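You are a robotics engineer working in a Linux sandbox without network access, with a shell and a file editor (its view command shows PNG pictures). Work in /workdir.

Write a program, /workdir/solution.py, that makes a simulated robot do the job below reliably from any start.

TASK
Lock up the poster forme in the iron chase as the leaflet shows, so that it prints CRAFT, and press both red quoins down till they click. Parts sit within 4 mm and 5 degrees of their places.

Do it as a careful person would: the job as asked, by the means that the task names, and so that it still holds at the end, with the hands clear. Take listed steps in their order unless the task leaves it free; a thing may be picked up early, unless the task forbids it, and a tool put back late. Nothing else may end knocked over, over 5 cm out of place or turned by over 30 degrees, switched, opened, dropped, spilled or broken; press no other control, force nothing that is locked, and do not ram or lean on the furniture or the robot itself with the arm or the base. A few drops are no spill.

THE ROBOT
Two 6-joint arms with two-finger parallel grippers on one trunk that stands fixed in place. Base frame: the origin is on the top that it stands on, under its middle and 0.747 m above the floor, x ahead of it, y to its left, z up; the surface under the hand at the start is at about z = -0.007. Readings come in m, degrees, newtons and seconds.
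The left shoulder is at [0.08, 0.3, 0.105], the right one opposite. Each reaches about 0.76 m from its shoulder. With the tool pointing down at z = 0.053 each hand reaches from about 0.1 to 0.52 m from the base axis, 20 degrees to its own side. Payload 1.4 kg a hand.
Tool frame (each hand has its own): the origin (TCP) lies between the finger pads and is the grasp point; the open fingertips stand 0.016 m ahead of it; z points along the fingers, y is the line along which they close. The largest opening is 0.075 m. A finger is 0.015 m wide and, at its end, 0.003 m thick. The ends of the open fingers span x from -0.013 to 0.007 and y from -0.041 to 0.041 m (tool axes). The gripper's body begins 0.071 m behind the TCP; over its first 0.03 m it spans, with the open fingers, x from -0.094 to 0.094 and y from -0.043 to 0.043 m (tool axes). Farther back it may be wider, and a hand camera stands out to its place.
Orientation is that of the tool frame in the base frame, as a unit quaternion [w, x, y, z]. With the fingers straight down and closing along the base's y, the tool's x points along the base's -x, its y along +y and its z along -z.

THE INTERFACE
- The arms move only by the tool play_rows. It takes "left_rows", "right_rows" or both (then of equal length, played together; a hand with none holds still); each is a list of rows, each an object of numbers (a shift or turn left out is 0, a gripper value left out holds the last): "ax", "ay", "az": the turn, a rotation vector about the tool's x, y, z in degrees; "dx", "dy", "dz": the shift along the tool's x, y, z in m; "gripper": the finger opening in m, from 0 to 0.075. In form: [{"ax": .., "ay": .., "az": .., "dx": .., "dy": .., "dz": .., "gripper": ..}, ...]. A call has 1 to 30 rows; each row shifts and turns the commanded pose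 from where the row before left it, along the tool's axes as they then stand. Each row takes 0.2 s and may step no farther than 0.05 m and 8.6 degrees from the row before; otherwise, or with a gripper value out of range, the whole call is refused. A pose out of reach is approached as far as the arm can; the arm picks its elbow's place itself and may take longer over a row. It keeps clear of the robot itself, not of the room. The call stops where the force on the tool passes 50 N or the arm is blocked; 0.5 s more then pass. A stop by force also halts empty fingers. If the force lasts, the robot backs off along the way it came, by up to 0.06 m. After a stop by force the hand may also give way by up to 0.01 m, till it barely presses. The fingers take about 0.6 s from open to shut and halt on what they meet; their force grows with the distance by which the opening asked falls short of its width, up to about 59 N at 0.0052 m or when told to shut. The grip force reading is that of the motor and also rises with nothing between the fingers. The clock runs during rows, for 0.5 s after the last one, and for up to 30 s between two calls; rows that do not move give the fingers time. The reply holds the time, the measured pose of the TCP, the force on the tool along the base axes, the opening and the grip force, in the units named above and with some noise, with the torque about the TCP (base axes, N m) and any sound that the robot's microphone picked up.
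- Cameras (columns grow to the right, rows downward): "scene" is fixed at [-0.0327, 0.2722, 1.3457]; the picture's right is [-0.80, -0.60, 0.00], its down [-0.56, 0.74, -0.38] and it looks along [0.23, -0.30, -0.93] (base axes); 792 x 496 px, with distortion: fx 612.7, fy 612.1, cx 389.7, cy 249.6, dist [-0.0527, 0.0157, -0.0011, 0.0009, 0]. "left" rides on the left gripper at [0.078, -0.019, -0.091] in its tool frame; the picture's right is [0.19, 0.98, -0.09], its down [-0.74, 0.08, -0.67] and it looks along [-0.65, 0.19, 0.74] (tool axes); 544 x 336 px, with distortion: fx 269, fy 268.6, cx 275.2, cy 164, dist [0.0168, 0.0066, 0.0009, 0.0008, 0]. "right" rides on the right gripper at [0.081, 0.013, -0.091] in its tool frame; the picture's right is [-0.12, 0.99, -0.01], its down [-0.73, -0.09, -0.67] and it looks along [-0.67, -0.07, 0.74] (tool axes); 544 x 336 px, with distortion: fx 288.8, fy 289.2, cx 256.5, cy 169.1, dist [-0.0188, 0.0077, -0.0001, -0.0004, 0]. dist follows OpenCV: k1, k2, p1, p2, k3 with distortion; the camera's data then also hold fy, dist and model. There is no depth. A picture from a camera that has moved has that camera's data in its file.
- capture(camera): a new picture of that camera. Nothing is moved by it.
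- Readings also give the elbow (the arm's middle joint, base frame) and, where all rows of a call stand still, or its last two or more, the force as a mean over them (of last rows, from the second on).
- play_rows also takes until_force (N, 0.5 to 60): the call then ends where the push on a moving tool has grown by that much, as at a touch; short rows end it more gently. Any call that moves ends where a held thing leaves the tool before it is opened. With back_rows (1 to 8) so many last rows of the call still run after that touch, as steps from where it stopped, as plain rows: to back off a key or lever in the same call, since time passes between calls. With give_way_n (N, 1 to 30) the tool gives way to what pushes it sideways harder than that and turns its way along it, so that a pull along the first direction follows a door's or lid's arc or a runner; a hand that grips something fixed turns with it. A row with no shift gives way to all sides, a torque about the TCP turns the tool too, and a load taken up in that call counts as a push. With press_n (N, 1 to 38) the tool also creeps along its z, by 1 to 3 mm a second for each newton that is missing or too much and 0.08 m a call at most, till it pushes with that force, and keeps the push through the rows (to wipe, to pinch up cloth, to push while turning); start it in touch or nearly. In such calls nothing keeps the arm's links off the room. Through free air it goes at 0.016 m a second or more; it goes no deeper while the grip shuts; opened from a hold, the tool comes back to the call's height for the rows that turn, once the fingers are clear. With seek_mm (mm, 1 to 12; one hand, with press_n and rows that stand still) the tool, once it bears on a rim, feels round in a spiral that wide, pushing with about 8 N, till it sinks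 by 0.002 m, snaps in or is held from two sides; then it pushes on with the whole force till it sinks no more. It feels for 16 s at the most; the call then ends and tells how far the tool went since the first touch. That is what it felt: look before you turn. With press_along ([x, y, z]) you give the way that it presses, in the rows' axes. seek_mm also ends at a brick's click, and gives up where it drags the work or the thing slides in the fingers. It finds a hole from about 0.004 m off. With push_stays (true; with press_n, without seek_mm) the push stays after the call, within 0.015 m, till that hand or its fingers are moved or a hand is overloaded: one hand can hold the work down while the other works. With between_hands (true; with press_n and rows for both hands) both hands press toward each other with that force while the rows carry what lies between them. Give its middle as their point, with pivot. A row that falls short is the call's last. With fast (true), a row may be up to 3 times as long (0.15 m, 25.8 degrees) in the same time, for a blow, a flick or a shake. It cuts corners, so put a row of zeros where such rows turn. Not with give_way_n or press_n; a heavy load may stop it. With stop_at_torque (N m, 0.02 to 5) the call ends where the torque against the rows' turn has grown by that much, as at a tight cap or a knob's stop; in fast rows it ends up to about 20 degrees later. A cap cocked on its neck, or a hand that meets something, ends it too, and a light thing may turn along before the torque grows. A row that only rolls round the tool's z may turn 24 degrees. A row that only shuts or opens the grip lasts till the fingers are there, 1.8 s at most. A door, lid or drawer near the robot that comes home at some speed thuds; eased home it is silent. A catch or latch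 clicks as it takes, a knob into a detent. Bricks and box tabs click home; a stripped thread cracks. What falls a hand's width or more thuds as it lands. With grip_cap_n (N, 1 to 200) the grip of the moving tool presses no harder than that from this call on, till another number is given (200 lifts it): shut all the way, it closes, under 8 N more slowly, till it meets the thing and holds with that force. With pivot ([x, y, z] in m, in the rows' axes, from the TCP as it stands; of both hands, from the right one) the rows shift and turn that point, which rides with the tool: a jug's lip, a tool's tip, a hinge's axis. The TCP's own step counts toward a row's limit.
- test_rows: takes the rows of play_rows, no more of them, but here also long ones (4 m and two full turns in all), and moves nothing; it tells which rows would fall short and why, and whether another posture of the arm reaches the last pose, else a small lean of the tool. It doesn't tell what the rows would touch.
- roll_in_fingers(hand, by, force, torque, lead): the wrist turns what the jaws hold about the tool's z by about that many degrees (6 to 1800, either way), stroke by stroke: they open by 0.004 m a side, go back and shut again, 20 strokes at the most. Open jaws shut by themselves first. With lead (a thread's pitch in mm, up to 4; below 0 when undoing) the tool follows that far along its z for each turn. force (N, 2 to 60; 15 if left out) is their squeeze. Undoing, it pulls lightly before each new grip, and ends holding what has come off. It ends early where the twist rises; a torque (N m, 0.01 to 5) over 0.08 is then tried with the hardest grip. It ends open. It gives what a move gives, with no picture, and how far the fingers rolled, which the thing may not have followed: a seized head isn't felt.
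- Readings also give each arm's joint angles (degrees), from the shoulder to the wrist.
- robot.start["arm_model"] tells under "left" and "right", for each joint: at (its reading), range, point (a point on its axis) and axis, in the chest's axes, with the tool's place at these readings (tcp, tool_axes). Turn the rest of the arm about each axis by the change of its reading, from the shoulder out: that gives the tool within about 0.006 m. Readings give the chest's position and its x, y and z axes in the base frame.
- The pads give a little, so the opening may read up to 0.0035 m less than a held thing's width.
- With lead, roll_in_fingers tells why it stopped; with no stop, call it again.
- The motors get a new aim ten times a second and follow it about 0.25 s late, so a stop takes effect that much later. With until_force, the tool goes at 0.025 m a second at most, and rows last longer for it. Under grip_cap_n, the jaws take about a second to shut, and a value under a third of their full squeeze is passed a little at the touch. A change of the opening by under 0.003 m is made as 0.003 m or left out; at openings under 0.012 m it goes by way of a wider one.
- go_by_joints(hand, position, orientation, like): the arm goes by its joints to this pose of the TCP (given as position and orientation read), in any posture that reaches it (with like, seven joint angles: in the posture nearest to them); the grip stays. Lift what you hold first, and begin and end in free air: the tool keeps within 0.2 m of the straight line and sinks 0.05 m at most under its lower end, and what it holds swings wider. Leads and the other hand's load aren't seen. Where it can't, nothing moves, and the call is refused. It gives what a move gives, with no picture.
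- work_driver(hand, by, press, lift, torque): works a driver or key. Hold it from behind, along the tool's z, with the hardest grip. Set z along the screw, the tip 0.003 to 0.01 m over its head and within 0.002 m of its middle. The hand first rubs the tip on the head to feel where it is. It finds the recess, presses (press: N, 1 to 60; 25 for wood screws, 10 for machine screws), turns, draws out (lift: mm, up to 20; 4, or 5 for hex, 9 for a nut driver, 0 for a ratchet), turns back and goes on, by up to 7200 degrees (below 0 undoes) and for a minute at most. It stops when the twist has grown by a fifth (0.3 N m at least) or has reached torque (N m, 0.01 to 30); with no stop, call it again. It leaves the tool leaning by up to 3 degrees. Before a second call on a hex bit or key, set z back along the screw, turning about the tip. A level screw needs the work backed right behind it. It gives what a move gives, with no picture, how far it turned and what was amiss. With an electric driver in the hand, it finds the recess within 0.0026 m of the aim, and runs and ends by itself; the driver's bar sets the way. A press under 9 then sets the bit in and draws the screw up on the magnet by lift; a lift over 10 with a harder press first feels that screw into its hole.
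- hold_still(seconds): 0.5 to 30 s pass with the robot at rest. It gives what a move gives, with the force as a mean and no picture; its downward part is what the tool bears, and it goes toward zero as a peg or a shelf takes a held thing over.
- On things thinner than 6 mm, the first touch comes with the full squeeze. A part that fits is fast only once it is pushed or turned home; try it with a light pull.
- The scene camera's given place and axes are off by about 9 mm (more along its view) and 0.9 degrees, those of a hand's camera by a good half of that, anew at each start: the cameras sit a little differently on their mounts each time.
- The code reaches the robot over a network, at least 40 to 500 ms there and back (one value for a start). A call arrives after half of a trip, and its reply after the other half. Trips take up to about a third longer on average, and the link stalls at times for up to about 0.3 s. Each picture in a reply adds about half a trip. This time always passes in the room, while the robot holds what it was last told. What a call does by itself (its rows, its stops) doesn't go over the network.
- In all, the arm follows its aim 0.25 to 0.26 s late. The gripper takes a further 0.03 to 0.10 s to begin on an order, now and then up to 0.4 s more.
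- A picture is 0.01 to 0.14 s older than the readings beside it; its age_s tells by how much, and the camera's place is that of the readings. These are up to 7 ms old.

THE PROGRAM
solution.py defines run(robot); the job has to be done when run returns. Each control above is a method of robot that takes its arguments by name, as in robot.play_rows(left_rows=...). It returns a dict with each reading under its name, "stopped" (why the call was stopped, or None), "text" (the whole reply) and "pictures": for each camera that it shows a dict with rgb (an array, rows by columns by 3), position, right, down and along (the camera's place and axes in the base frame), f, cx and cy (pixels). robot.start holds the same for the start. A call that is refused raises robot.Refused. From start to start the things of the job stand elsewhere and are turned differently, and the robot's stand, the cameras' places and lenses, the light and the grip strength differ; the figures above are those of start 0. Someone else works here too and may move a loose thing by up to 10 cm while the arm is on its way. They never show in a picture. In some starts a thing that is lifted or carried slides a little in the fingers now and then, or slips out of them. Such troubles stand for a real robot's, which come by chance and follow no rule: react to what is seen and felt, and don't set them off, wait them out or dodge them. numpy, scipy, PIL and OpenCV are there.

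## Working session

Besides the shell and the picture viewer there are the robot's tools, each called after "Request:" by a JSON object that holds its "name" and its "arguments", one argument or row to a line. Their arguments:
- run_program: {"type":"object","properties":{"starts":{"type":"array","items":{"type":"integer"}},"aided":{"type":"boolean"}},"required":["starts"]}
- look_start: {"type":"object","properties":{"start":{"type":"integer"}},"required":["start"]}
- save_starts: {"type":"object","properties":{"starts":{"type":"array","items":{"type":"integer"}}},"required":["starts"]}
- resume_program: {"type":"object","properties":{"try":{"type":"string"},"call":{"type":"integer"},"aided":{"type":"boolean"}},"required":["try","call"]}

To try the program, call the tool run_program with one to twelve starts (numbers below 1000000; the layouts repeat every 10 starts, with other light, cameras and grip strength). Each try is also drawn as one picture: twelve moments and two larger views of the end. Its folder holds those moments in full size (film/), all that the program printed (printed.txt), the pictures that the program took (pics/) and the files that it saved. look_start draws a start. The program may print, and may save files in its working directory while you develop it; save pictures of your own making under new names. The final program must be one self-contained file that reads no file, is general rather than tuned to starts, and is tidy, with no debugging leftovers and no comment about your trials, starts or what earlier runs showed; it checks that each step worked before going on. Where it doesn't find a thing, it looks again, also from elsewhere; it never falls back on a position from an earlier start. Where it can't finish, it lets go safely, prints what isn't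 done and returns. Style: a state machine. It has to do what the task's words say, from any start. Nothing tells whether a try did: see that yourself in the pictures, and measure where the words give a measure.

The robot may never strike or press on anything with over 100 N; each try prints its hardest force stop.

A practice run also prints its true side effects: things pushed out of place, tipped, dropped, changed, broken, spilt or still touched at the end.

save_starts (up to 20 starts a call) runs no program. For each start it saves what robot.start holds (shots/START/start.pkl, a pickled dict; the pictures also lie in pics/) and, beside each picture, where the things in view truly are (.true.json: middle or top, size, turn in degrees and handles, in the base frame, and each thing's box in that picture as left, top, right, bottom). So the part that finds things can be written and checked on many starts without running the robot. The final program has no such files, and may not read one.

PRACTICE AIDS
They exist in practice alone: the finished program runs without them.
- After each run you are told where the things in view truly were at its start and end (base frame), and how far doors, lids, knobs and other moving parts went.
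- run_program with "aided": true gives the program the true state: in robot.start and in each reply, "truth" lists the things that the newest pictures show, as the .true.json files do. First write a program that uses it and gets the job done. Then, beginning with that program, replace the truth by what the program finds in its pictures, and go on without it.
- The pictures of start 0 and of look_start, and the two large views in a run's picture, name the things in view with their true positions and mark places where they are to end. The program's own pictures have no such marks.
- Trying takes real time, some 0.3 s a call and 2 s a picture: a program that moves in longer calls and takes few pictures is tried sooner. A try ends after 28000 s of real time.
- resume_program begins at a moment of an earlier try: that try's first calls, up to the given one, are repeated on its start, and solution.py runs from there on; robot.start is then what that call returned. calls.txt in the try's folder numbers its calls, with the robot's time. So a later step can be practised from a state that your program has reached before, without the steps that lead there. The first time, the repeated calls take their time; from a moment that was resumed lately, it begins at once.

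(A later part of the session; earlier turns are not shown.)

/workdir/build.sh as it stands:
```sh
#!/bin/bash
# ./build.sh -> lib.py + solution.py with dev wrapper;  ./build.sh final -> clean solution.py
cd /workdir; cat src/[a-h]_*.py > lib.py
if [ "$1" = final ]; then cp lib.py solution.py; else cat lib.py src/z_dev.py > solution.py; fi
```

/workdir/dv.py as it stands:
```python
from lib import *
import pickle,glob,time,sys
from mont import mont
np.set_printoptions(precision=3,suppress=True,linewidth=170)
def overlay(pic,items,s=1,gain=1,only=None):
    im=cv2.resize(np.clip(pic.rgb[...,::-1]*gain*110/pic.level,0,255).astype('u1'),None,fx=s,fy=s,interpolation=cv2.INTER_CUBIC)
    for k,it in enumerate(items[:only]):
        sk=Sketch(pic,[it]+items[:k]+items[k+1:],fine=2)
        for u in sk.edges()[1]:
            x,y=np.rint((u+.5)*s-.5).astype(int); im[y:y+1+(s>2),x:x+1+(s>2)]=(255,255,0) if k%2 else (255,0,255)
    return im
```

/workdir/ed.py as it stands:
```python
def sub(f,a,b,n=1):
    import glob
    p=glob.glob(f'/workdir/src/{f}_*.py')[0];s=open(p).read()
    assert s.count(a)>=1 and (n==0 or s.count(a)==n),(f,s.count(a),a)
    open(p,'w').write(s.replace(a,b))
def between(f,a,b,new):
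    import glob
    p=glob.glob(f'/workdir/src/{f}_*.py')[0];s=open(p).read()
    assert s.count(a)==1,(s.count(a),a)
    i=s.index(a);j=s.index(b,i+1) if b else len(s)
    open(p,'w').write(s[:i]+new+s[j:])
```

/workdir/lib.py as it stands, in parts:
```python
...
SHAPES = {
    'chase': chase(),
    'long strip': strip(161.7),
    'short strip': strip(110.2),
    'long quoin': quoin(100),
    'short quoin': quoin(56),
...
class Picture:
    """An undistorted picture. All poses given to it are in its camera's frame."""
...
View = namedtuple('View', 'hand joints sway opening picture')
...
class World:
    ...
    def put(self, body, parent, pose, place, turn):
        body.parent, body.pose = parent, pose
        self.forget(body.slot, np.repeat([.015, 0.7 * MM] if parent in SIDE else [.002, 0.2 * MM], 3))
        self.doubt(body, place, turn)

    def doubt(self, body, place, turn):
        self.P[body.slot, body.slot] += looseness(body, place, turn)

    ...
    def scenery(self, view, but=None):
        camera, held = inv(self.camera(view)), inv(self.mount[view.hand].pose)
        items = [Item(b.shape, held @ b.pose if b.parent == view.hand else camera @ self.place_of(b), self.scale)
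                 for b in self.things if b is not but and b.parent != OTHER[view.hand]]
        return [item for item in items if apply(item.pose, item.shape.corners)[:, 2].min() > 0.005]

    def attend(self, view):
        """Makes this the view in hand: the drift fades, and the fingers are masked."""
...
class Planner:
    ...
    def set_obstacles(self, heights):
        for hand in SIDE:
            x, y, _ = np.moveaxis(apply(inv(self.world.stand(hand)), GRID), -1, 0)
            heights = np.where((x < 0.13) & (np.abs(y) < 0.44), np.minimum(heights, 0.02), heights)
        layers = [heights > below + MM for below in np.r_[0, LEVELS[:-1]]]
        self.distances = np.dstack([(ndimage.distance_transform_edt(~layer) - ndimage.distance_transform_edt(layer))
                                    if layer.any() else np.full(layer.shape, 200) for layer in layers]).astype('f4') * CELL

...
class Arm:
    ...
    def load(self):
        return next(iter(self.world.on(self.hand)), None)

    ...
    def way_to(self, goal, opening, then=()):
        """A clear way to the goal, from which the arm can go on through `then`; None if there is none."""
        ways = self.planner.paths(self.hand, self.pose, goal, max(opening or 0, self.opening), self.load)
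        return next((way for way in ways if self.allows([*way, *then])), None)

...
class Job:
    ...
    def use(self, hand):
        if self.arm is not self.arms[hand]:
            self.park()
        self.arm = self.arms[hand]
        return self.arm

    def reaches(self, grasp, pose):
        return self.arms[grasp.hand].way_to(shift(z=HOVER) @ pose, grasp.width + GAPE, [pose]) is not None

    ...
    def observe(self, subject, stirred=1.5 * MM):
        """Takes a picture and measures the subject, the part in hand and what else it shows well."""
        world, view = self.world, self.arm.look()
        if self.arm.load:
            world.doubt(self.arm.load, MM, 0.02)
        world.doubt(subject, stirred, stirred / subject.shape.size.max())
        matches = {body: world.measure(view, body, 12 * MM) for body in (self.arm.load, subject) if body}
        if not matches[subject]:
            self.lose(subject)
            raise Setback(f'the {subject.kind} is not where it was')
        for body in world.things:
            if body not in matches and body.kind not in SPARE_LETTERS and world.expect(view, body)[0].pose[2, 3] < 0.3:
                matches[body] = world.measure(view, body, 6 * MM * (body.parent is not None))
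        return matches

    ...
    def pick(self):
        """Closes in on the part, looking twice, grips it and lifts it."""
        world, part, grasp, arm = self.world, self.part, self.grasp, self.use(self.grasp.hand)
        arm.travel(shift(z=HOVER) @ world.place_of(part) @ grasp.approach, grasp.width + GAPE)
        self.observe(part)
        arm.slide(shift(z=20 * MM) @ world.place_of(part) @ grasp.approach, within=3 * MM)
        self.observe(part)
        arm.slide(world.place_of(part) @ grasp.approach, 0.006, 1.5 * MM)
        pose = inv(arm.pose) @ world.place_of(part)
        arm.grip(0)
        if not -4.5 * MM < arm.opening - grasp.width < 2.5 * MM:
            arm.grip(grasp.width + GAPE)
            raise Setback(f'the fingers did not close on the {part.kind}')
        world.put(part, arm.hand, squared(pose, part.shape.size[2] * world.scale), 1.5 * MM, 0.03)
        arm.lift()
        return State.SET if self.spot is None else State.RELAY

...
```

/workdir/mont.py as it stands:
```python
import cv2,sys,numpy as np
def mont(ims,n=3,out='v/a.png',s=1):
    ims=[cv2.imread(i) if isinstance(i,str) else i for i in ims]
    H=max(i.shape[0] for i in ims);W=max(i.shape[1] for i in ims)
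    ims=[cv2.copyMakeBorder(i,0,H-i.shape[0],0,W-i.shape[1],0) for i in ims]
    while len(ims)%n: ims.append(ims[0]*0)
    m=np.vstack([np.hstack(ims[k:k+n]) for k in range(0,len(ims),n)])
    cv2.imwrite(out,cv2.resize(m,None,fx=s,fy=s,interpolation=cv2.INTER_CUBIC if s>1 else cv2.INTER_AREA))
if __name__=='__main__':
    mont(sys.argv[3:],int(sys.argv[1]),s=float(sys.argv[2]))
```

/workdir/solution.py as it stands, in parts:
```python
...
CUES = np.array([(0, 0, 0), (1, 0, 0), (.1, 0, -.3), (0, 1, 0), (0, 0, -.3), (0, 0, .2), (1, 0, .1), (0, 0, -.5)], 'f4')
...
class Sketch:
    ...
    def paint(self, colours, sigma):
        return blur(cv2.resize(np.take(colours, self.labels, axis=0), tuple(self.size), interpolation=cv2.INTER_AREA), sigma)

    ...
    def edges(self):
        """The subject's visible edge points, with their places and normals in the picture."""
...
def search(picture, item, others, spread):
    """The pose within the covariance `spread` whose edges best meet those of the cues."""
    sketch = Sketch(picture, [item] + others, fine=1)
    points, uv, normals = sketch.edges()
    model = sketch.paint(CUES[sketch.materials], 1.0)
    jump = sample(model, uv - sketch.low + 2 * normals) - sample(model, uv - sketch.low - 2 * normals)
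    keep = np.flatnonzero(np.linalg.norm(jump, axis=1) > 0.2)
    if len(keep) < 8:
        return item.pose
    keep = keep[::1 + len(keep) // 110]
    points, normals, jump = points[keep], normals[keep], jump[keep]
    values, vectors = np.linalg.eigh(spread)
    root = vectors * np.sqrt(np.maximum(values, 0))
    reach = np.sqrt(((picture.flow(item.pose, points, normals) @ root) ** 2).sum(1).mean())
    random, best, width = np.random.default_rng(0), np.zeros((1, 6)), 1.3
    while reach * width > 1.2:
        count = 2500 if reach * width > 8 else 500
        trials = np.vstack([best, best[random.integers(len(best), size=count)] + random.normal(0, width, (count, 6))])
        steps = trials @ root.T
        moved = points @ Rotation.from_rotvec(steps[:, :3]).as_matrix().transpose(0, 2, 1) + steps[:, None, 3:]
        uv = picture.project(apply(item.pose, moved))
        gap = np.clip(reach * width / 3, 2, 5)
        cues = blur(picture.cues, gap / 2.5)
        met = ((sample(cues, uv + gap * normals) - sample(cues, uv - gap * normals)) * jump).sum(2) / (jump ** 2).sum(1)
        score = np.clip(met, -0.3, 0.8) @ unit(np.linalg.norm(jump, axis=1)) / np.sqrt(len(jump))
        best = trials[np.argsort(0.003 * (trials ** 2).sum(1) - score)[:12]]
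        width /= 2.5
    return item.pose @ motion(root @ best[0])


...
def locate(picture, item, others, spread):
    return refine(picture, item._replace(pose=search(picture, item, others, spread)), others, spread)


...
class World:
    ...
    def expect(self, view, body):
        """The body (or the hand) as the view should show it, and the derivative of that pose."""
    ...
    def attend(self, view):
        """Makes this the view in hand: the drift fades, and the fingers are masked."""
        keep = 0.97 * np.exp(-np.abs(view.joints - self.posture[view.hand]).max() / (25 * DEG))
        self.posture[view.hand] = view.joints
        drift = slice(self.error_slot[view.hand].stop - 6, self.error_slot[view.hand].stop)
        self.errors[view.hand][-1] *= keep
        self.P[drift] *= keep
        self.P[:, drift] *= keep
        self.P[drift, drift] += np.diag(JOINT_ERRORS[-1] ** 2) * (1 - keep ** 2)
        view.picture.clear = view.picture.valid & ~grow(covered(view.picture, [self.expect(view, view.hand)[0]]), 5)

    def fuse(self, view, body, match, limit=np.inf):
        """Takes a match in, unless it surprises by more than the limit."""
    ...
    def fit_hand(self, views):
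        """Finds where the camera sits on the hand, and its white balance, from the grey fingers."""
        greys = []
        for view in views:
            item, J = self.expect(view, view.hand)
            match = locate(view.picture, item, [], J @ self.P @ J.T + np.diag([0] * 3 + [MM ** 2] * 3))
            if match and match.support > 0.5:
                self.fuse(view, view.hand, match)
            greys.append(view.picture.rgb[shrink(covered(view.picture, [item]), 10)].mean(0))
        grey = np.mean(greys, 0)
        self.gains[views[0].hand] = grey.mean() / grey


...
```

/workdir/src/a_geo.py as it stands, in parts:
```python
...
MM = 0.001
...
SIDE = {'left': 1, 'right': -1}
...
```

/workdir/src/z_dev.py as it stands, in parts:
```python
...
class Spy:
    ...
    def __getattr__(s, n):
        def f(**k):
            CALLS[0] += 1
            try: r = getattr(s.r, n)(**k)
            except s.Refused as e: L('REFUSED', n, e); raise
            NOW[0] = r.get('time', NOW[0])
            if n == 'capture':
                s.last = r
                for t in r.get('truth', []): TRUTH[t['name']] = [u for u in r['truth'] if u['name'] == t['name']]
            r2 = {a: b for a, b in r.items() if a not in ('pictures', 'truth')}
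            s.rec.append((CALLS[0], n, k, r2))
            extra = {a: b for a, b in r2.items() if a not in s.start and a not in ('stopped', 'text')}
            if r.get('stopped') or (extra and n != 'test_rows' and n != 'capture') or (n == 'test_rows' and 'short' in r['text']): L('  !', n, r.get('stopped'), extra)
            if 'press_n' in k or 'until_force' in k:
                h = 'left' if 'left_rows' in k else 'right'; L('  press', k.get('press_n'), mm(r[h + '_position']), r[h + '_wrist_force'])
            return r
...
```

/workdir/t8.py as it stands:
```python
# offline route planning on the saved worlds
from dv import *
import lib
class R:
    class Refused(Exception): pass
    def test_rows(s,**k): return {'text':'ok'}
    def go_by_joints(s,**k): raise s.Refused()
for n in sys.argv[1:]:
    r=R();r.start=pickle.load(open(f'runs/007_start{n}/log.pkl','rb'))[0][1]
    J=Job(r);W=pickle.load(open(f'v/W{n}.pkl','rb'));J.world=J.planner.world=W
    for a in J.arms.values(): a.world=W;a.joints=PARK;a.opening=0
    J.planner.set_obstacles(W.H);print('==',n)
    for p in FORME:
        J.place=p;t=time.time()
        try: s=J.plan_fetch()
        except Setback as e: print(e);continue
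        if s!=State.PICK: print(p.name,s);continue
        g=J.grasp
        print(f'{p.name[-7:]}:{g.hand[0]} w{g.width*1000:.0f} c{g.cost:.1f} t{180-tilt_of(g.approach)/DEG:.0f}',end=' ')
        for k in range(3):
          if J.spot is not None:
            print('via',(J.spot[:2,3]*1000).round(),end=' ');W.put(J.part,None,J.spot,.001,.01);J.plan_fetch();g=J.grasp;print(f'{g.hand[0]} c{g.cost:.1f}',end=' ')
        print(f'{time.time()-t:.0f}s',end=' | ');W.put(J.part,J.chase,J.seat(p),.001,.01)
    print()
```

```bash
cd /workdir && python3 - <<'E'
from ed import *
sub('d','''            item, J = self.expect(view, view.hand)
            match = locate(view.picture, item, [], J''','''            view.picture.clear = view.picture.valid
            item, J = self.expect(view, view.hand)
            match = locate(view.picture, item, [], J''')
sub('c','''    points, uv, normals = sketch.edges()
    model = sketch.paint(CUES''','''    points, uv, normals = sketch.edges()
    if len(points) < 8:
        return item.pose
    model = sketch.paint(CUES''')
E
./build.sh
```

```text
(no output)
```

Request:
{"name": "run_program", "arguments": {
  "starts": [10],
  "aided": true
}}

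```text
start 10: the program ran to its end; ended at 330 s after 600 calls; force stops 0; side effects: none; picture: runs/014_start10/film.png
truly, at the start (base frame, m): iron chase middle [0.3, -0.091, 0.001], turned -86.0 degrees; wooden t letter middle [0.451, 0.082, 0.005], turned 70.0 degrees; wooden f letter middle [0.058, 0.151, 0.005], turned 25.0 degrees; wooden r letter middle [0.424, -0.132, 0.005], turned -162.0 degrees; wooden c letter middle [0.31, 0.162, 0.005], turned 84.0 degrees; wooden arrow block middle [0.269, -0.256, 0.005], turned -7.0 degrees; long furniture strip middle [0.289, -0.348, 0.001], turned 4.0 degrees; short furniture strip middle [0.426, -0.423, 0.001], turned -120.0 degrees; long wedge quoin middle [0.153, -0.009, 0.004], turned 70.0 degrees; short wedge quoin middle [0.153, 0.115, 0.004], turned -31.0 degrees; wooden k letter middle [0.387, 0.303, 0.005], turned -68.0 degrees; wooden e letter middle [0.36, 0.231, 0.006], turned -111.0 degrees; cardboard core middle [0.327, -0.574, 0.126], turned 11.0 degrees; tub middle [0.644, -0.452, 0.057], turned -110.0 degrees; poster forme leaflet middle [0.622, -0.086, 0.126], turned -92.0 degrees; chemical bottle middle [0.457, -0.616, 0.1], turned -164.0 degrees
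truly, at the end (base frame, m): iron chase middle [0.3, -0.091, 0.001], turned -86.0 degrees; wooden t letter middle [0.451, 0.082, 0.005], turned 70.0 degrees; wooden f letter middle [0.058, 0.151, 0.005], turned 25.0 degrees; wooden a letter middle [0.255, 0.108, 0.005], turned -56.0 degrees; wooden r letter middle [0.424, -0.132, 0.005], turned -162.0 degrees; wooden c letter middle [0.31, 0.162, 0.005], turned 84.0 degrees; wooden arrow block middle [0.269, -0.256, 0.005], turned -7.0 degrees; long furniture strip middle [0.136, -0.465, 0.001], turned -53.0 degrees; short furniture strip middle [0.426, -0.423, 0.001], turned -120.0 degrees; long wedge quoin middle [0.153, -0.009, 0.004], turned 70.0 degrees; short wedge quoin middle [0.153, 0.115, 0.004], turned -31.0 degrees; cardboard core middle [0.327, -0.574, 0.126], turned 11.0 degrees; wooden k letter middle [0.387, 0.303, 0.005], turned -68.0 degrees; wooden e letter middle [0.36, 0.231, 0.006], turned -111.0 degrees; chemical bottle middle [0.457, -0.616, 0.1], turned -164.0 degrees
[203] CHOOSE: no way to fetch the letter T
[282] CHOOSE: no way to fetch the letter T
[361] CHOOSE: no way to fetch the letter T
[440] CHOOSE: no way to fetch the letter T
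[519] CHOOSE: no way to fetch the letter T
[598] CHOOSE: no way to fetch the letter T
calls 600 looks 38 t 330 cpu 64 scale 0.960 clicked 0
```

```bash
cd /workdir && grep -v "look #[0-9] \|look #[12][0-9] " runs/014_start10/log.txt | head -110 | cut -c1-260
```

```text
[0 0s] WAKE  cpu 0
[2 7s]   ! play_rows None {"left joints allow a turn about the tool's z of": [240.0, -10.0]}
[3 8s]   ! play_rows None {"left joints allow a turn about the tool's z of": [240.0, -10.0]}
[4 10s]   ! play_rows None {'left_mean force': [-0.21, 0.05, -1.03], 'right_mean force': [0.12, -0.03, 0.03], "left joints allow a turn about the tool's z of": [240.0, -10.0]}
[4 10s]   grip (75.0 75.1) 0.1
[6 11s]   ! play_rows None {'left_mean force': [-0.39, 0.26, -1.37], 'right_mean force': [-0.05, -0.1, -0.1], "left joints allow a turn about the tool's z of": [240.0, -10.0]}
[6 11s]   grip (50.0 50.0) 0.2
[8 13s]   ! play_rows None {'left_mean force': [-0.52, -0.13, -1.36], 'right_mean force': [0.26, 0.11, 0.26], "left joints allow a turn about the tool's z of": [240.0, -10.0]}
[8 13s]   grip (25.0 25.2) 0.1
[10 15s]   ! play_rows None {'left_mean force': [-0.44, 0.28, -1.28], 'right_mean force': [0.1, 0.03, 0.0], "left joints allow a turn about the tool's z of": [240.0, -10.0]}
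[10 15s]   grip (0.0 0.0) 45.7
[12 20s]   ! play_rows None {"left joints allow a turn about the tool's z of": [140.0, -130.0]}
[14 27s]   ! play_rows None {"right joints allow a turn about the tool's z of": [10.0, -240.0]}
[15 28s]   ! play_rows None {"right joints allow a turn about the tool's z of": [10.0, -240.0]}
[16 30s]   ! play_rows None {'left_mean force': [0.23, -0.19, 0.74], 'right_mean force': [-0.05, -0.2, -0.51], "right joints allow a turn about the tool's z of": [10.0, -240.0]}
[16 30s]   grip (75.0 75.1) 0.2
[18 31s]   ! play_rows None {'left_mean force': [0.39, -0.22, 0.93], 'right_mean force': [-0.19, 0.03, -0.78], "right joints allow a turn about the tool's z of": [10.0, -240.0]}
[18 31s]   grip (50.0 50.0) 0.1
[20 33s]   ! play_rows None {'left_mean force': [0.31, -0.06, 0.84], 'right_mean force': [-0.18, -0.06, -0.38], "right joints allow a turn about the tool's z of": [10.0, -240.0]}
[20 33s]   grip (25.0 25.2) 0.1
[22 35s]   ! play_rows None {'left_mean force': [0.26, -0.26, 0.59], 'right_mean force': [-0.15, 0.21, -0.88], "right joints allow a turn about the tool's z of": [10.0, -240.0]}
[22 35s]   grip (0.0 0.0) 45.2
[24 40s]   ! play_rows None {"right joints allow a turn about the tool's z of": [140.0, -140.0]}
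[24 40s] SURVEY  cpu 1
[25 46s]   ! play_rows None {"left joints allow a turn about the tool's z of": [240.0, -10.0]}
[27 49s]   ! play_rows None {"left joints allow a turn about the tool's z of": [230.0, -10.0]}
[29 52s]   ! play_rows None {"left joints allow a turn about the tool's z of": [240.0, -10.0]}
[31 54s]   ! play_rows None {"left joints allow a turn about the tool's z of": [230.0, -10.0]}
[33 57s]   ! play_rows None {"left joints allow a turn about the tool's z of": [240.0, -10.0]}
[35 59s]   ! play_rows None {"left joints allow a turn about the tool's z of": [230.0, -10.0]}
[37 61s]   ! play_rows None {"left joints allow a turn about the tool's z of": [240.0, -10.0]}
[39 68s]   ! play_rows None {"left joints allow a turn about the tool's z of": [50.0, -190.0]}
[40 71s]   ! play_rows None {"left joints allow a turn about the tool's z of": [10.0, -90.0]}
[42 74s]   ! play_rows None {"left joints allow a turn about the tool's z of": [10.0, -250.0]}
[44 77s]   ! play_rows None {"left joints allow a turn about the tool's z of": [10.0, -230.0]}
[46 80s]   ! play_rows None {"left joints allow a turn about the tool's z of": [10.0, -250.0]}
[48 85s]   ! play_rows None {"left joints allow a turn about the tool's z of": [130.0, -130.0]}
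[49 92s]   ! play_rows None {"right joints allow a turn about the tool's z of": [10.0, -240.0]}
[51 94s]   ! play_rows None {"right joints allow a turn about the tool's z of": [10.0, -230.0]}
[53 97s]   ! play_rows None {"right joints allow a turn about the tool's z of": [10.0, -240.0]}
[55 99s]   ! play_rows None {"right joints allow a turn about the tool's z of": [10.0, -230.0]}
[57 102s]   ! play_rows None {"right joints allow a turn about the tool's z of": [10.0, -240.0]}
[59 104s]   ! play_rows None {"right joints allow a turn about the tool's z of": [10.0, -230.0]}
[61 107s]   ! play_rows None {"right joints allow a turn about the tool's z of": [10.0, -240.0]}
[63 114s]   ! play_rows None {"right joints allow a turn about the tool's z of": [190.0, -50.0]}
[64 116s]   ! play_rows None {"right joints allow a turn about the tool's z of": [90.0, -10.0]}
[66 119s]   ! play_rows None {"right joints allow a turn about the tool's z of": [250.0, -10.0]}
[68 122s]   ! play_rows None {"right joints allow a turn about the tool's z of": [230.0, -10.0]}
[70 126s]   ! play_rows None {"right joints allow a turn about the tool's z of": [250.0, -10.0]}
[72 131s]   ! play_rows None {"right joints allow a turn about the tool's z of": [130.0, -140.0]}
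[72 131s]   => scale 0.956 [('chase', '(304.0 -98.4)'), ('short quoin', '(160.3 106.5)'), ('E', '(371.5 221.7)'), ('long quoin', '(159.1 -16.1)'), ('arrow', '(272.7 -261.7)'), ('long strip', '(140.1 -468.5)'), ('F', '(65.7 143.1)'), ('C', '(316.1 152.6)'), ('A
[74 131s] PICK head strip cpu 33
[74 131s]   grasp right w 16.3 cost 0.0 tilt 0 at (292.3 -352.8 -0.1) 
[76 164s]   ! play_rows None {"right joints allow a turn about the tool's z of": [140.0, -110.0]}
[76 164s]   travel right (290.7 -352.9 66.5) err (-1.5 -0.9 1.3)
[77 164s]   look #30 right (289.3 -353.8 67.8) <-10.0 6.3 113.3 64.8 88.7 -11.7>
[77 164s]       long strip  sup 0.98 n 185 mis 0.00 res 0.62 d (3.4 -0.4 -1.3) <-0.2 -0.5 -0.0>
[77 164s]       chase  sup 0.97 n 279 mis 0.00 res 0.37 d (-0.9 0.1 1.5) <-0.3 0.3 -0.1>
[77 164s]       arrow  sup 1.00 n 459 mis 0.09 res 0.26 d (0.1 0.0 -0.0) <0.0 -0.0 0.0>
[77 164s]       short strip  NONE sight 0.38
[77 164s]       R  sup 0.96 n 137 mis 0.06 res 0.44 d (-0.0 -0.4 -0.3) <-0.0 -0.1 0.1>
[78 166s]   ! play_rows None {"right joints allow a turn about the tool's z of": [140.0, -110.0]}
[78 166s]   slide n=1 miss 2.4/3.0 (-1.4 -1.1 1.6) z (41.5) F [0.1, -0.7, 0.9]
[79 166s]   look #31 right (289.1 -354.8 43.0) <-9.9 8.7 116.7 58.8 88.8 -11.7>
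[79 166s]       long strip  sup 0.88 n 205 mis 0.00 res 0.88 d (-0.7 0.2 -0.2) <-0.0 0.0 0.1>
[79 166s]       arrow  sup 1.00 n 467 mis 0.13 res 0.26 d (-0.4 0.0 0.0) <0.0 0.0 -0.0>
[79 166s]       short strip  NONE sight 0.29
[79 166s]       R  sup 0.94 n 89 mis 0.06 res 0.39 d (0.3 -0.3 -0.3) <-0.0 -0.1 -0.2>
[80 169s]   ! play_rows None {"right joints allow a turn about the tool's z of": [140.0, -110.0]}
[81 170s]   ! play_rows None {"right joints allow a turn about the tool's z of": [140.0, -110.0]}
[81 170s]   slide n=2 miss 1.5/1.5 (-0.2 0.9 -1.2) z (21.5) F [0.6, -0.4, 0.2]
[82 172s]   ! play_rows None {'left_mean force': [-0.44, -0.08, -0.59], 'right_mean force': [0.73, -0.49, 0.33], "right joints allow a turn about the tool's z of": [140.0, -110.0]}
[82 172s]   grip (0.0 15.5) 59.2
[83 174s]   ! play_rows None {"right joints allow a turn about the tool's z of": [140.0, -110.0]}
[83 174s]   slide n=1 miss 2.8/inf (0.3 -0.0 -2.7) z (64.3) F [-0.5, 0.3, -1.2]
[83 174s] SET head strip cpu 34
[85 179s]   ! play_rows None {"right joints allow a turn about the tool's z of": [180.0, -60.0]}
[85 179s]   travel right (346.7 -84.0 69.4) err (1.3 -0.3 1.8)
[86 179s]   look #32 right (347.6 -84.2 70.7) <41.8 28.0 83.3 71.3 88.6 -50.5>
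[86 179s]       long strip held sup 0.89 n 125 mis 0.00 res 0.89 d (1.0 -1.2 -0.5) <-2.0 -0.3 0.1>
[86 179s]       chase  sup 0.87 n 274 mis 0.00 res 0.66 d (-0.5 -1.0 -0.2) <-0.2 -0.1 -0.0>
[86 179s]       short quoin  sup 1.00 n 100 mis 0.01 res 0.33 d (0.5 0.5 -0.0) <0.0 0.0 0.0>
[86 179s]       long quoin  sup 1.00 n 99 mis 0.01 res 0.35 d (0.1 0.7 0.3) <0.2 0.2 -0.1>
[86 179s]       F  sup 0.79 n 41 mis 0.10 res 0.72 d (-0.2 0.0 0.1) <-0.0 0.0 0.1>
[86 179s]       A  sup 0.66 n 77 mis 0.08 res 0.98 d (0.0 0.0 -0.1) <-0.0 -0.0 -0.0>
[86 179s]       T  sup 1.00 n 59 mis 0.11 res 0.41 d (0.2 0.2 -0.3) <0.0 0.0 -0.0>
[86 179s]       R  sup 0.88 n 260 mis 0.12 res 0.51 d (-0.6 -0.5 -0.2) <0.0 -0.0 0.0>
[87 181s]   ! play_rows None {"right joints allow a turn about the tool's z of": [180.0, -60.0]}
[87 181s]   slide n=1 miss 1.8/2.0 (-0.2 1.0 1.4) z (52.3) F [-1.1, 0.2, 0.0]
[88 181s]   look #33 right (344.5 -83.3 53.7) <41.9 31.0 83.1 70.8 88.0 -50.7>
[88 181s]       long strip held sup 0.91 n 142 mis 0.01 res 0.88 d (1.4 0.2 2.5) <0.2 -3.5 0.2>
[88 181s]       chase  sup 0.89 n 325 mis 0.00 res 0.72 d (1.3 -1.2 0.1) <-0.1 -0.1 -0.2>
[88 181s]       short quoin  sup 0.99 n 101 mis 0.02 res 0.33 d (-0.3 0.3 -0.1) <0.0 0.1 0.0>
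[88 181s]       long quoin  sup 1.00 n 89 mis 0.01 res 0.34 d (-0.2 0.4 0.1) <0.1 0.1 -0.1>
[88 181s]       F  NONE sight 0.21
[88 181s]       A  NONE sight 0.31
[88 181s]       T  sup 1.00 n 55 mis 0.10 res 0.41 d (-0.4 -0.4 -0.1) <0.0 0.0 -0.0>
[88 181s]       R  sup 0.89 n 279 mis 0.14 res 0.51 d (0.1 0.0 -0.1) <-0.0 0.0 -0.1>
[89 182s]   ! play_rows None {"right joints allow a turn about the tool's z of": [170.0, -60.0]}
[89 182s]   slide n=1 miss 0.9/1.0 (0.5 -0.1 -0.6) z (48.1) F [-0.4, -1.1, -0.8]
[90 185s]   ! play_rows None {"right joints allow a turn about the tool's z of": [170.0, -60.0]}
[91 187s]   ! play_rows None {"right joints allow a turn about the tool's z of": [170.0, -60.0]}
[92 188s]   ! play_rows None {"right joints allow a turn about the tool's z of": [170.0, -60.0]}
[93 190s]   ! play_rows None {"right joints allow a turn about the tool's z of": [170.0, -70.0]}
[94 192s]   ! play_rows None {"right joints allow a turn about the tool's z of": [170.0, -60.0]}
[95 193s]   ! play_rows None {"right joints allow a turn about the tool's z of": [170.0, -60.0]}
[95 193s]   slide n=6 miss 2.3/2.0 (-0.3 0.0 2.2) z (24.8) F [-1.7, -2.6, 6.1]
[96 193s]   look #34 right (344.4 -84.7 27.0) <42.7 34.4 85.1 67.9 90.8 -49.4>
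[96 193s]       long strip held sup 0.73 n 134 mis 0.00 res 0.96 d (-0.8 0.1 -2.5) <0.1 1.6 -0.0>
[96 193s]       chase  sup 0.99 n 325 mis 0.00 res 0.83 d (-1.2 0.9 0.0) <0.0 0.0 0.1>
```

```bash
cd /workdir && sed -i "s/a not in ('stopped', 'text')}/a not in ('stopped', 'text') and 'joints allow' not in a and 'mean force' not in a}/" src/z_dev.py && cat >> dv.py <<'E'
import lib,io
class Up(pickle.Unpickler):
    def persistent_load(s,p):
        if p in('robot','big'): return None
        if p[1:] in SHAPES and p[0]=='S': return SHAPES[p[1:]]
        return getattr(lib,p)
_R={}
def rundir(r):
    a,b=str(r).split('_');return f'/workdir/runs/{int(a):03d}_start{b}'
def runof(r):
    if r not in _R: _R.clear();_R[r]=pickle.load(open(rundir(r)+'/snaps.pkl','rb'))
    return _R[r]
def snap(r,k,obst=False):
    R=runof(r);s=R['snaps'][k];J=Up(io.BytesIO(s['job'])).load();d=dict(s['data']);d['rgb']=cv2.imdecode(np.frombuffer(d['rgb'],'u1'),1)
    v=View(*s['view'],Picture(d,J.world.gains[s['view'][0]]));J.world.attend(v);J.truth=s['truth']
    if obst: J.planner.set_obstacles([h for n,h in R['heights'] if n<=k%len(R['snaps'])+1][-1].astype(float))
    return J,v
def show(r,ks,n=3,s=1,ov=True,out='v/a.png',crop=None):
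    ims=[]
    for k in ks:
        J,v=snap(r,k);W=J.world
        im=overlay(v.picture,[W.expect(v,v.hand)[0]]+W.scenery(v) if ov else [],s)
        if crop: im=np.ascontiguousarray(im[crop[1]*s:crop[3]*s,crop[0]*s:crop[2]*s])
        cv2.putText(im,str(k),(3,14),0,.5,(0,255,0),1);ims.append(im)
    mont(ims,n,out)
E
cat > sh.py <<'E'
from dv import *
# python3 sh.py 14_10 30,31,32 [cols] [scale] [overlay 0/1]
a=sys.argv
ks=[k for p in a[2].split(',') for k in (range(int(p.split('-')[0]),int(p.split('-')[1])+1) if '-' in p else [int(p)])]
show(a[1],ks,int(a[3]) if len(a)>3 else 3,int(a[4]) if len(a)>4 else 1,len(a)<6 or a[5]=='1',crop=eval(a[6]) if len(a)>6 else None)
E
export OMP_NUM_THREADS=1 OPENBLAS_NUM_THREADS=1; python3 sh.py 14_10 30-37; grep -v "joints allow" runs/014_start10/log.txt | awk -F'[][ ]' '$2>=96 && $2<135' | cut -c1-250 | grep -v "  [A-Z]  \|quoin  \|strip  "
```

```text
[96 193s]   look #34 right (344.4 -84.7 27.0) <42.7 34.4 85.1 67.9 90.8 -49.4>
[96 193s]       long strip held sup 0.73 n 134 mis 0.00 res 0.96 d (-0.8 0.1 -2.5) <0.1 1.6 -0.0>
[96 193s]       chase  sup 0.99 n 325 mis 0.00 res 0.83 d (-1.2 0.9 0.0) <0.0 0.0 0.1>
[102 207s]   slide n=6 miss 1.0/1.0 (0.4 0.5 -0.7) z (25.9) F [0.7, 0.6, -0.1]
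[103 208s]   grip (20.3 20.4) 0.1
[104 210s]   slide n=1 miss 4.5/inf (-0.3 0.1 -4.4) z (70.2) F [-0.5, -0.4, -1.0]
[105 210s]   look #35 right (346.2 -78.9 65.7) <42.3 33.5 77.1 76.6 89.2 -49.8>
[105 210s]       chase  sup 0.99 n 327 mis 0.01 res 0.75 d (-0.9 -0.2 1.2) <0.1 0.1 0.0>
[105 210s]       long strip in sup 0.76 n 155 mis 0.00 res 0.88 d (-1.8 1.3 -0.1) <-0.0 -0.0 0.3>
[105 210s]   => head strip (1.5 -8.5 -0.1)<0.1> true (1.6 -7.9) 0 z4 t0
[105 210s] SNUG head strip cpu 35
[108 213s]   travel right (330.4 -80.0 55.5) err (-1.3 -1.7 -4.2)
[109 213s]   look #36 right (328.6 -81.2 51.3) <46.8 21.5 98.6 56.4 95.4 -46.4>
[109 213s]       chase  sup 0.91 n 372 mis 0.00 res 0.73 d (0.5 -1.8 1.1) <-0.0 -0.1 0.0>
[109 213s]       long strip in sup 0.93 n 175 mis 0.03 res 0.28 d (1.1 0.1 -0.4) <0.0 -0.1 -0.3>
[113 220s]   slide n=4 miss 0.3/1.5 (-0.2 -0.1 0.2) z (45.5) F [0.7, 0.5, 0.8]
[117 227s]   slide n=4 miss 1.0/1.5 (0.1 -0.6 -0.7) z (25.5) F [0.8, 0.1, -0.5]
[121 234s]   slide n=4 miss 1.4/1.5 (-1.1 -0.3 -0.6) z (25.5) F [-1.3, 0.8, 1.1]
[122 235s]   slide n=1 miss 3.0/inf (1.4 -0.7 -2.5) z (26.9) F [1.1, 1.0, 0.3]
[123 238s]   slide n=1 miss 3.1/inf (0.5 -0.3 -3.0) z (69.4) F [-0.4, 0.5, -1.0]
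[124 238s]   look #37 right (341.1 -78.4 66.4) <45.1 22.4 93.3 60.8 94.9 -47.8>
[124 238s]       chase  sup 0.96 n 295 mis 0.00 res 0.72 d (-0.2 0.1 -0.3) <-0.1 -0.1 0.0>
[124 238s]       long strip in sup 0.99 n 168 mis 0.03 res 0.28 d (0.0 -0.2 -0.0) <-0.0 -0.0 0.1>
[124 238s]   => head strip (0.4 0.1 -0.4)<0.0> true (0.2 0.2) 0 z4 t0
[125 238s]   ! test_rows None {'left hand would fall short': 'row 16, 17 (row 16: the arm would meet the other arm; short by 0.022 m and 2.0 degrees; another posture of the arm reaches the last pose)'}
[127 238s]   ! test_rows None {'left hand would fall short': 'row 15, 16, 17, 18, 19, 20, 21, 22, 23 (row 15: the arm would meet the other arm; short by 0.004 m and 1.0 degrees; no clear posture reaches the last pose from here; it does with the tool 
[128 238s]   ! test_rows None {'left hand would fall short': 'row 15, 16, 17, 18, 19, 20, 21, 22, 23, 24, 25, 26 (row 15: the arm would meet the other arm; short by 0.014 m and 4.0 degrees; no clear posture reaches the last pose from here; it does wi
[129 238s]   ! test_rows None {'left hand would fall short': 'row 15, 16, 17, 18, 19, 20, 21, 22, 23, 24, 25, 26 (row 15: the arm would meet the other arm; short by 0.012 m and 3.0 degrees; no clear posture reaches the last pose from here; it does wi
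[130 238s]   ! test_rows None {'left hand would fall short': 'row 17, 18, 19, 20, 21, 22, 23 (row 17: the arm would meet the other arm; short by 0.034 m and 5.0 degrees; no clear posture reaches the last pose from here; it does with the tool turned b
[131 238s]   ! test_rows None {'left hand would fall short': 'row 16, 17, 18, 19, 20, 21, 22, 23, 24 (row 16: the arm would meet the other arm; short by 0.011 m and 2.0 degrees; no clear posture reaches the last pose from here; it does with the tool 
[132 238s]   ! test_rows None {'left hand would fall short': 'row 16, 17, 18, 19, 20, 21, 22, 23 (row 16: the arm would meet the other arm; short by 0.025 m and 5.0 degrees; no clear posture reaches the last pose from here; it does with the tool turn
[133 238s]   ! test_rows None {'left hand would fall short': 'row 16, 17, 18, 19, 20, 21, 22, 23, 24 (row 16: the arm would meet the other arm; short by 0.022 m and 4.0 degrees; no clear posture reaches the last pose from here; it does with the tool 
```

View /workdir/v/a.png

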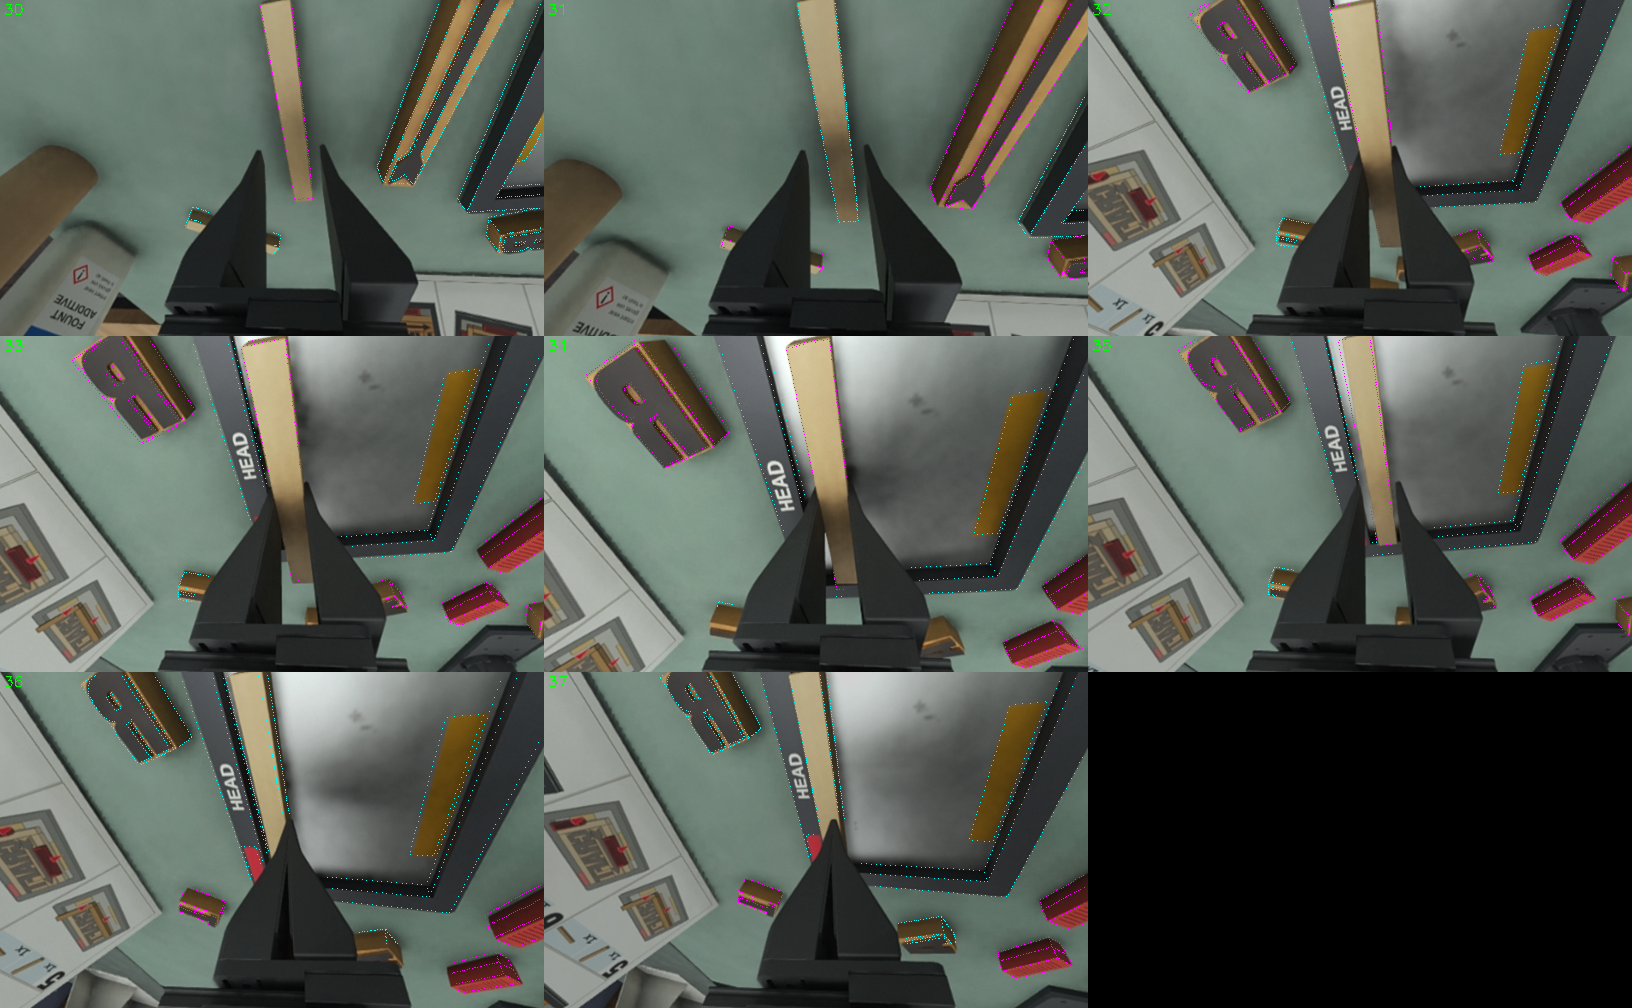

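```bash
cd /workdir && python3 - <<'E'
from ed import *
sub('g','return self.arms[grasp.hand].way_to(','return self.use(grasp.hand).way_to(')
sub('g','''        if self.arm.load:
            world.doubt(self.arm.load, MM, 0.02)
''','')
sub('g','''        world.doubt(subject, stirred, stirred / subject.shape.size.max())
''','''        if subject.parent not in SIDE:
            world.doubt(subject, stirred, stirred / subject.shape.size.max())
''')
sub('g','world.scale), 1.5 * MM, 0.03)','world.scale), 1.5 * MM, 0.01)')
sub('d','[.015, 0.7 * MM]','[.01, 0.7 * MM]')
E
./build.sh
cat > lg.sh <<'E'
#!/bin/bash
# lg.sh 15_10 [from] [to] [v]  : log without the measure lines unless v
d=$(printf "runs/%03d_start%s" ${1%_*} ${1#*_})
awk -F'[][ ]' -v a=${2:-0} -v b=${3:-99999} '$2>=a && $2<=b' $d/log.txt | if [ "$4" = v ]; then cat; elif [ "$4" = s ]; then grep -v "\]   [ slt]\|  grip"; else grep -v "\]       "; fi | cut -c1-${W:-170}
E
chmod +x lg.sh
```

```text
(no output)
```

Request:
{"name": "run_program", "arguments": {
  "starts": [10,13],
  "aided": true
}}

```text
start 10: the program ran to its end; ended at 490 s after 292 calls; force stops 0; side effects: none; picture: runs/015_start10/film.png
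truly, at the start (base frame, m): iron chase middle [0.3, -0.091, 0.001], turned -86.0 degrees; wooden t letter middle [0.451, 0.082, 0.005], turned 70.0 degrees; wooden f letter middle [0.058, 0.151, 0.005], turned 25.0 degrees; wooden r letter middle [0.424, -0.132, 0.005], turned -162.0 degrees; wooden c letter middle [0.31, 0.162, 0.005], turned 84.0 degrees; wooden arrow block middle [0.269, -0.256, 0.005], turned -7.0 degrees; long furniture strip middle [0.289, -0.348, 0.001], turned 4.0 degrees; short furniture strip middle [0.426, -0.423, 0.001], turned -120.0 degrees; long wedge quoin middle [0.153, -0.009, 0.004], turned 70.0 degrees; short wedge quoin middle [0.153, 0.115, 0.004], turned -31.0 degrees; wooden k letter middle [0.387, 0.303, 0.005], turned -68.0 degrees; wooden e letter middle [0.36, 0.231, 0.006], turned -111.0 degrees; cardboard core middle [0.327, -0.574, 0.126], turned 11.0 degrees; tub middle [0.644, -0.452, 0.057], turned -110.0 degrees; poster forme leaflet middle [0.622, -0.086, 0.126], turned -92.0 degrees; chemical bottle middle [0.457, -0.616, 0.1], turned -164.0 degrees
truly, at the end (base frame, m): iron chase middle [0.3, -0.09, 0.001], turned -86.0 degrees; wooden t letter middle [0.316, -0.006, 0.008], turned -86.0 degrees; wooden f letter middle [0.317, -0.034, 0.008], turned -86.0 degrees; wooden a letter middle [0.255, 0.108, 0.005], turned -56.0 degrees; wooden r letter middle [0.424, -0.132, 0.005], turned -162.0 degrees; wooden c letter middle [0.31, 0.162, 0.005], turned 84.0 degrees; wooden arrow block middle [0.269, -0.256, 0.005], turned -7.0 degrees; long furniture strip middle [0.354, -0.069, 0.005], turned 94.0 degrees; long furniture strip middle [0.289, -0.348, 0.001], turned 4.0 degrees; short furniture strip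 middle [0.426, -0.423, 0.001], turned -120.0 degrees; long wedge quoin middle [0.153, -0.009, 0.004], turned 70.0 degrees; short wedge quoin middle [0.153, 0.115, 0.004], turned -31.0 degrees; cardboard core middle [0.327, -0.574, 0.126], turned 11.0 degrees; wooden k letter middle [0.387, 0.303, 0.005], turned -68.0 degrees; wooden e letter middle [0.36, 0.231, 0.006], turned -111.0 degrees; chemical bottle middle [0.457, -0.616, 0.1], turned -164.0 degrees
[79] PICK: the long strip is not where it was
[141] PICK: the T is not where it was
[209] PICK: the F is not where it was
[272] PICK: the A is not where it was
[281] PICK: the A is not where it was
[290] PICK: the A is not where it was
calls 292 looks 68 t 490 cpu 49 scale 0.958 clicked 0

start 13: the program ran to its end; ended at 206 s after 88 calls; force stops 0; side effects: fm foot is still touched; picture: runs/015_start13/film.png
truly, at the start (base frame, m): iron chase middle [0.292, 0.066, -0.001], turned -81.0 degrees; wooden t letter middle [0.156, 0.286, 0.003], turned 36.0 degrees; wooden f letter middle [0.312, 0.245, 0.003], turned -47.0 degrees; wooden a letter middle [0.189, 0.454, 0.003], turned 9.0 degrees; wooden r letter middle [0.323, 0.315, 0.003], turned -85.0 degrees; wooden c letter middle [0.078, 0.158, 0.003], turned -165.0 degrees; wooden arrow block middle [0.376, -0.067, 0.003], turned 5.0 degrees; long furniture strip middle [0.389, -0.148, -0.001], turned 8.0 degrees; long furniture strip middle [0.198, -0.177, -0.001], turned -13.0 degrees; short furniture strip middle [0.466, -0.281, -0.001], turned 35.0 degrees; long wedge quoin middle [0.457, 0.163, 0.002], turned -103.0 degrees; short wedge quoin middle [0.219, 0.299, 0.002], turned 0.0 degrees; cardboard core middle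 [0.528, -0.419, 0.137], turned -123.0 degrees; wooden k letter middle [0.44, 0.431, 0.003], turned -108.0 degrees; wooden e letter middle [0.285, 0.411, 0.018], turned -122.0 degrees; poster forme leaflet middle [0.618, 0.136, 0.124], turned -96.0 degrees
truly, at the end (base frame, m): iron chase middle [0.292, 0.066, -0.001], turned -81.0 degrees; wooden t letter middle [0.156, 0.286, 0.003], turned 36.0 degrees; wooden f letter middle [0.312, 0.245, 0.003], turned -47.0 degrees; wooden a letter middle [0.189, 0.454, 0.003], turned 9.0 degrees; wooden r letter middle [0.323, 0.315, 0.003], turned -85.0 degrees; wooden c letter middle [0.078, 0.158, 0.003], turned -165.0 degrees; wooden arrow block middle [0.376, -0.067, 0.003], turned 5.0 degrees; long furniture strip middle [0.389, -0.148, -0.001], turned 8.0 degrees; long furniture strip middle [0.199, -0.184, 0.107], turned -14.0 degrees; short furniture strip middle [0.466, -0.281, -0.001], turned 35.0 degrees; long wedge quoin middle [0.457, 0.163, 0.002], turned -103.0 degrees; short wedge quoin middle [0.219, 0.299, 0.002], turned 0.0 degrees; cardboard core middle [0.528, -0.419, 0.137], turned -123.0 degrees
[88] SET: the left arm has no clear way
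[88] LEAVE: the left arm has no clear way
calls 88 looks 32 t 205 cpu 39 scale 0.947 clicked 0
```

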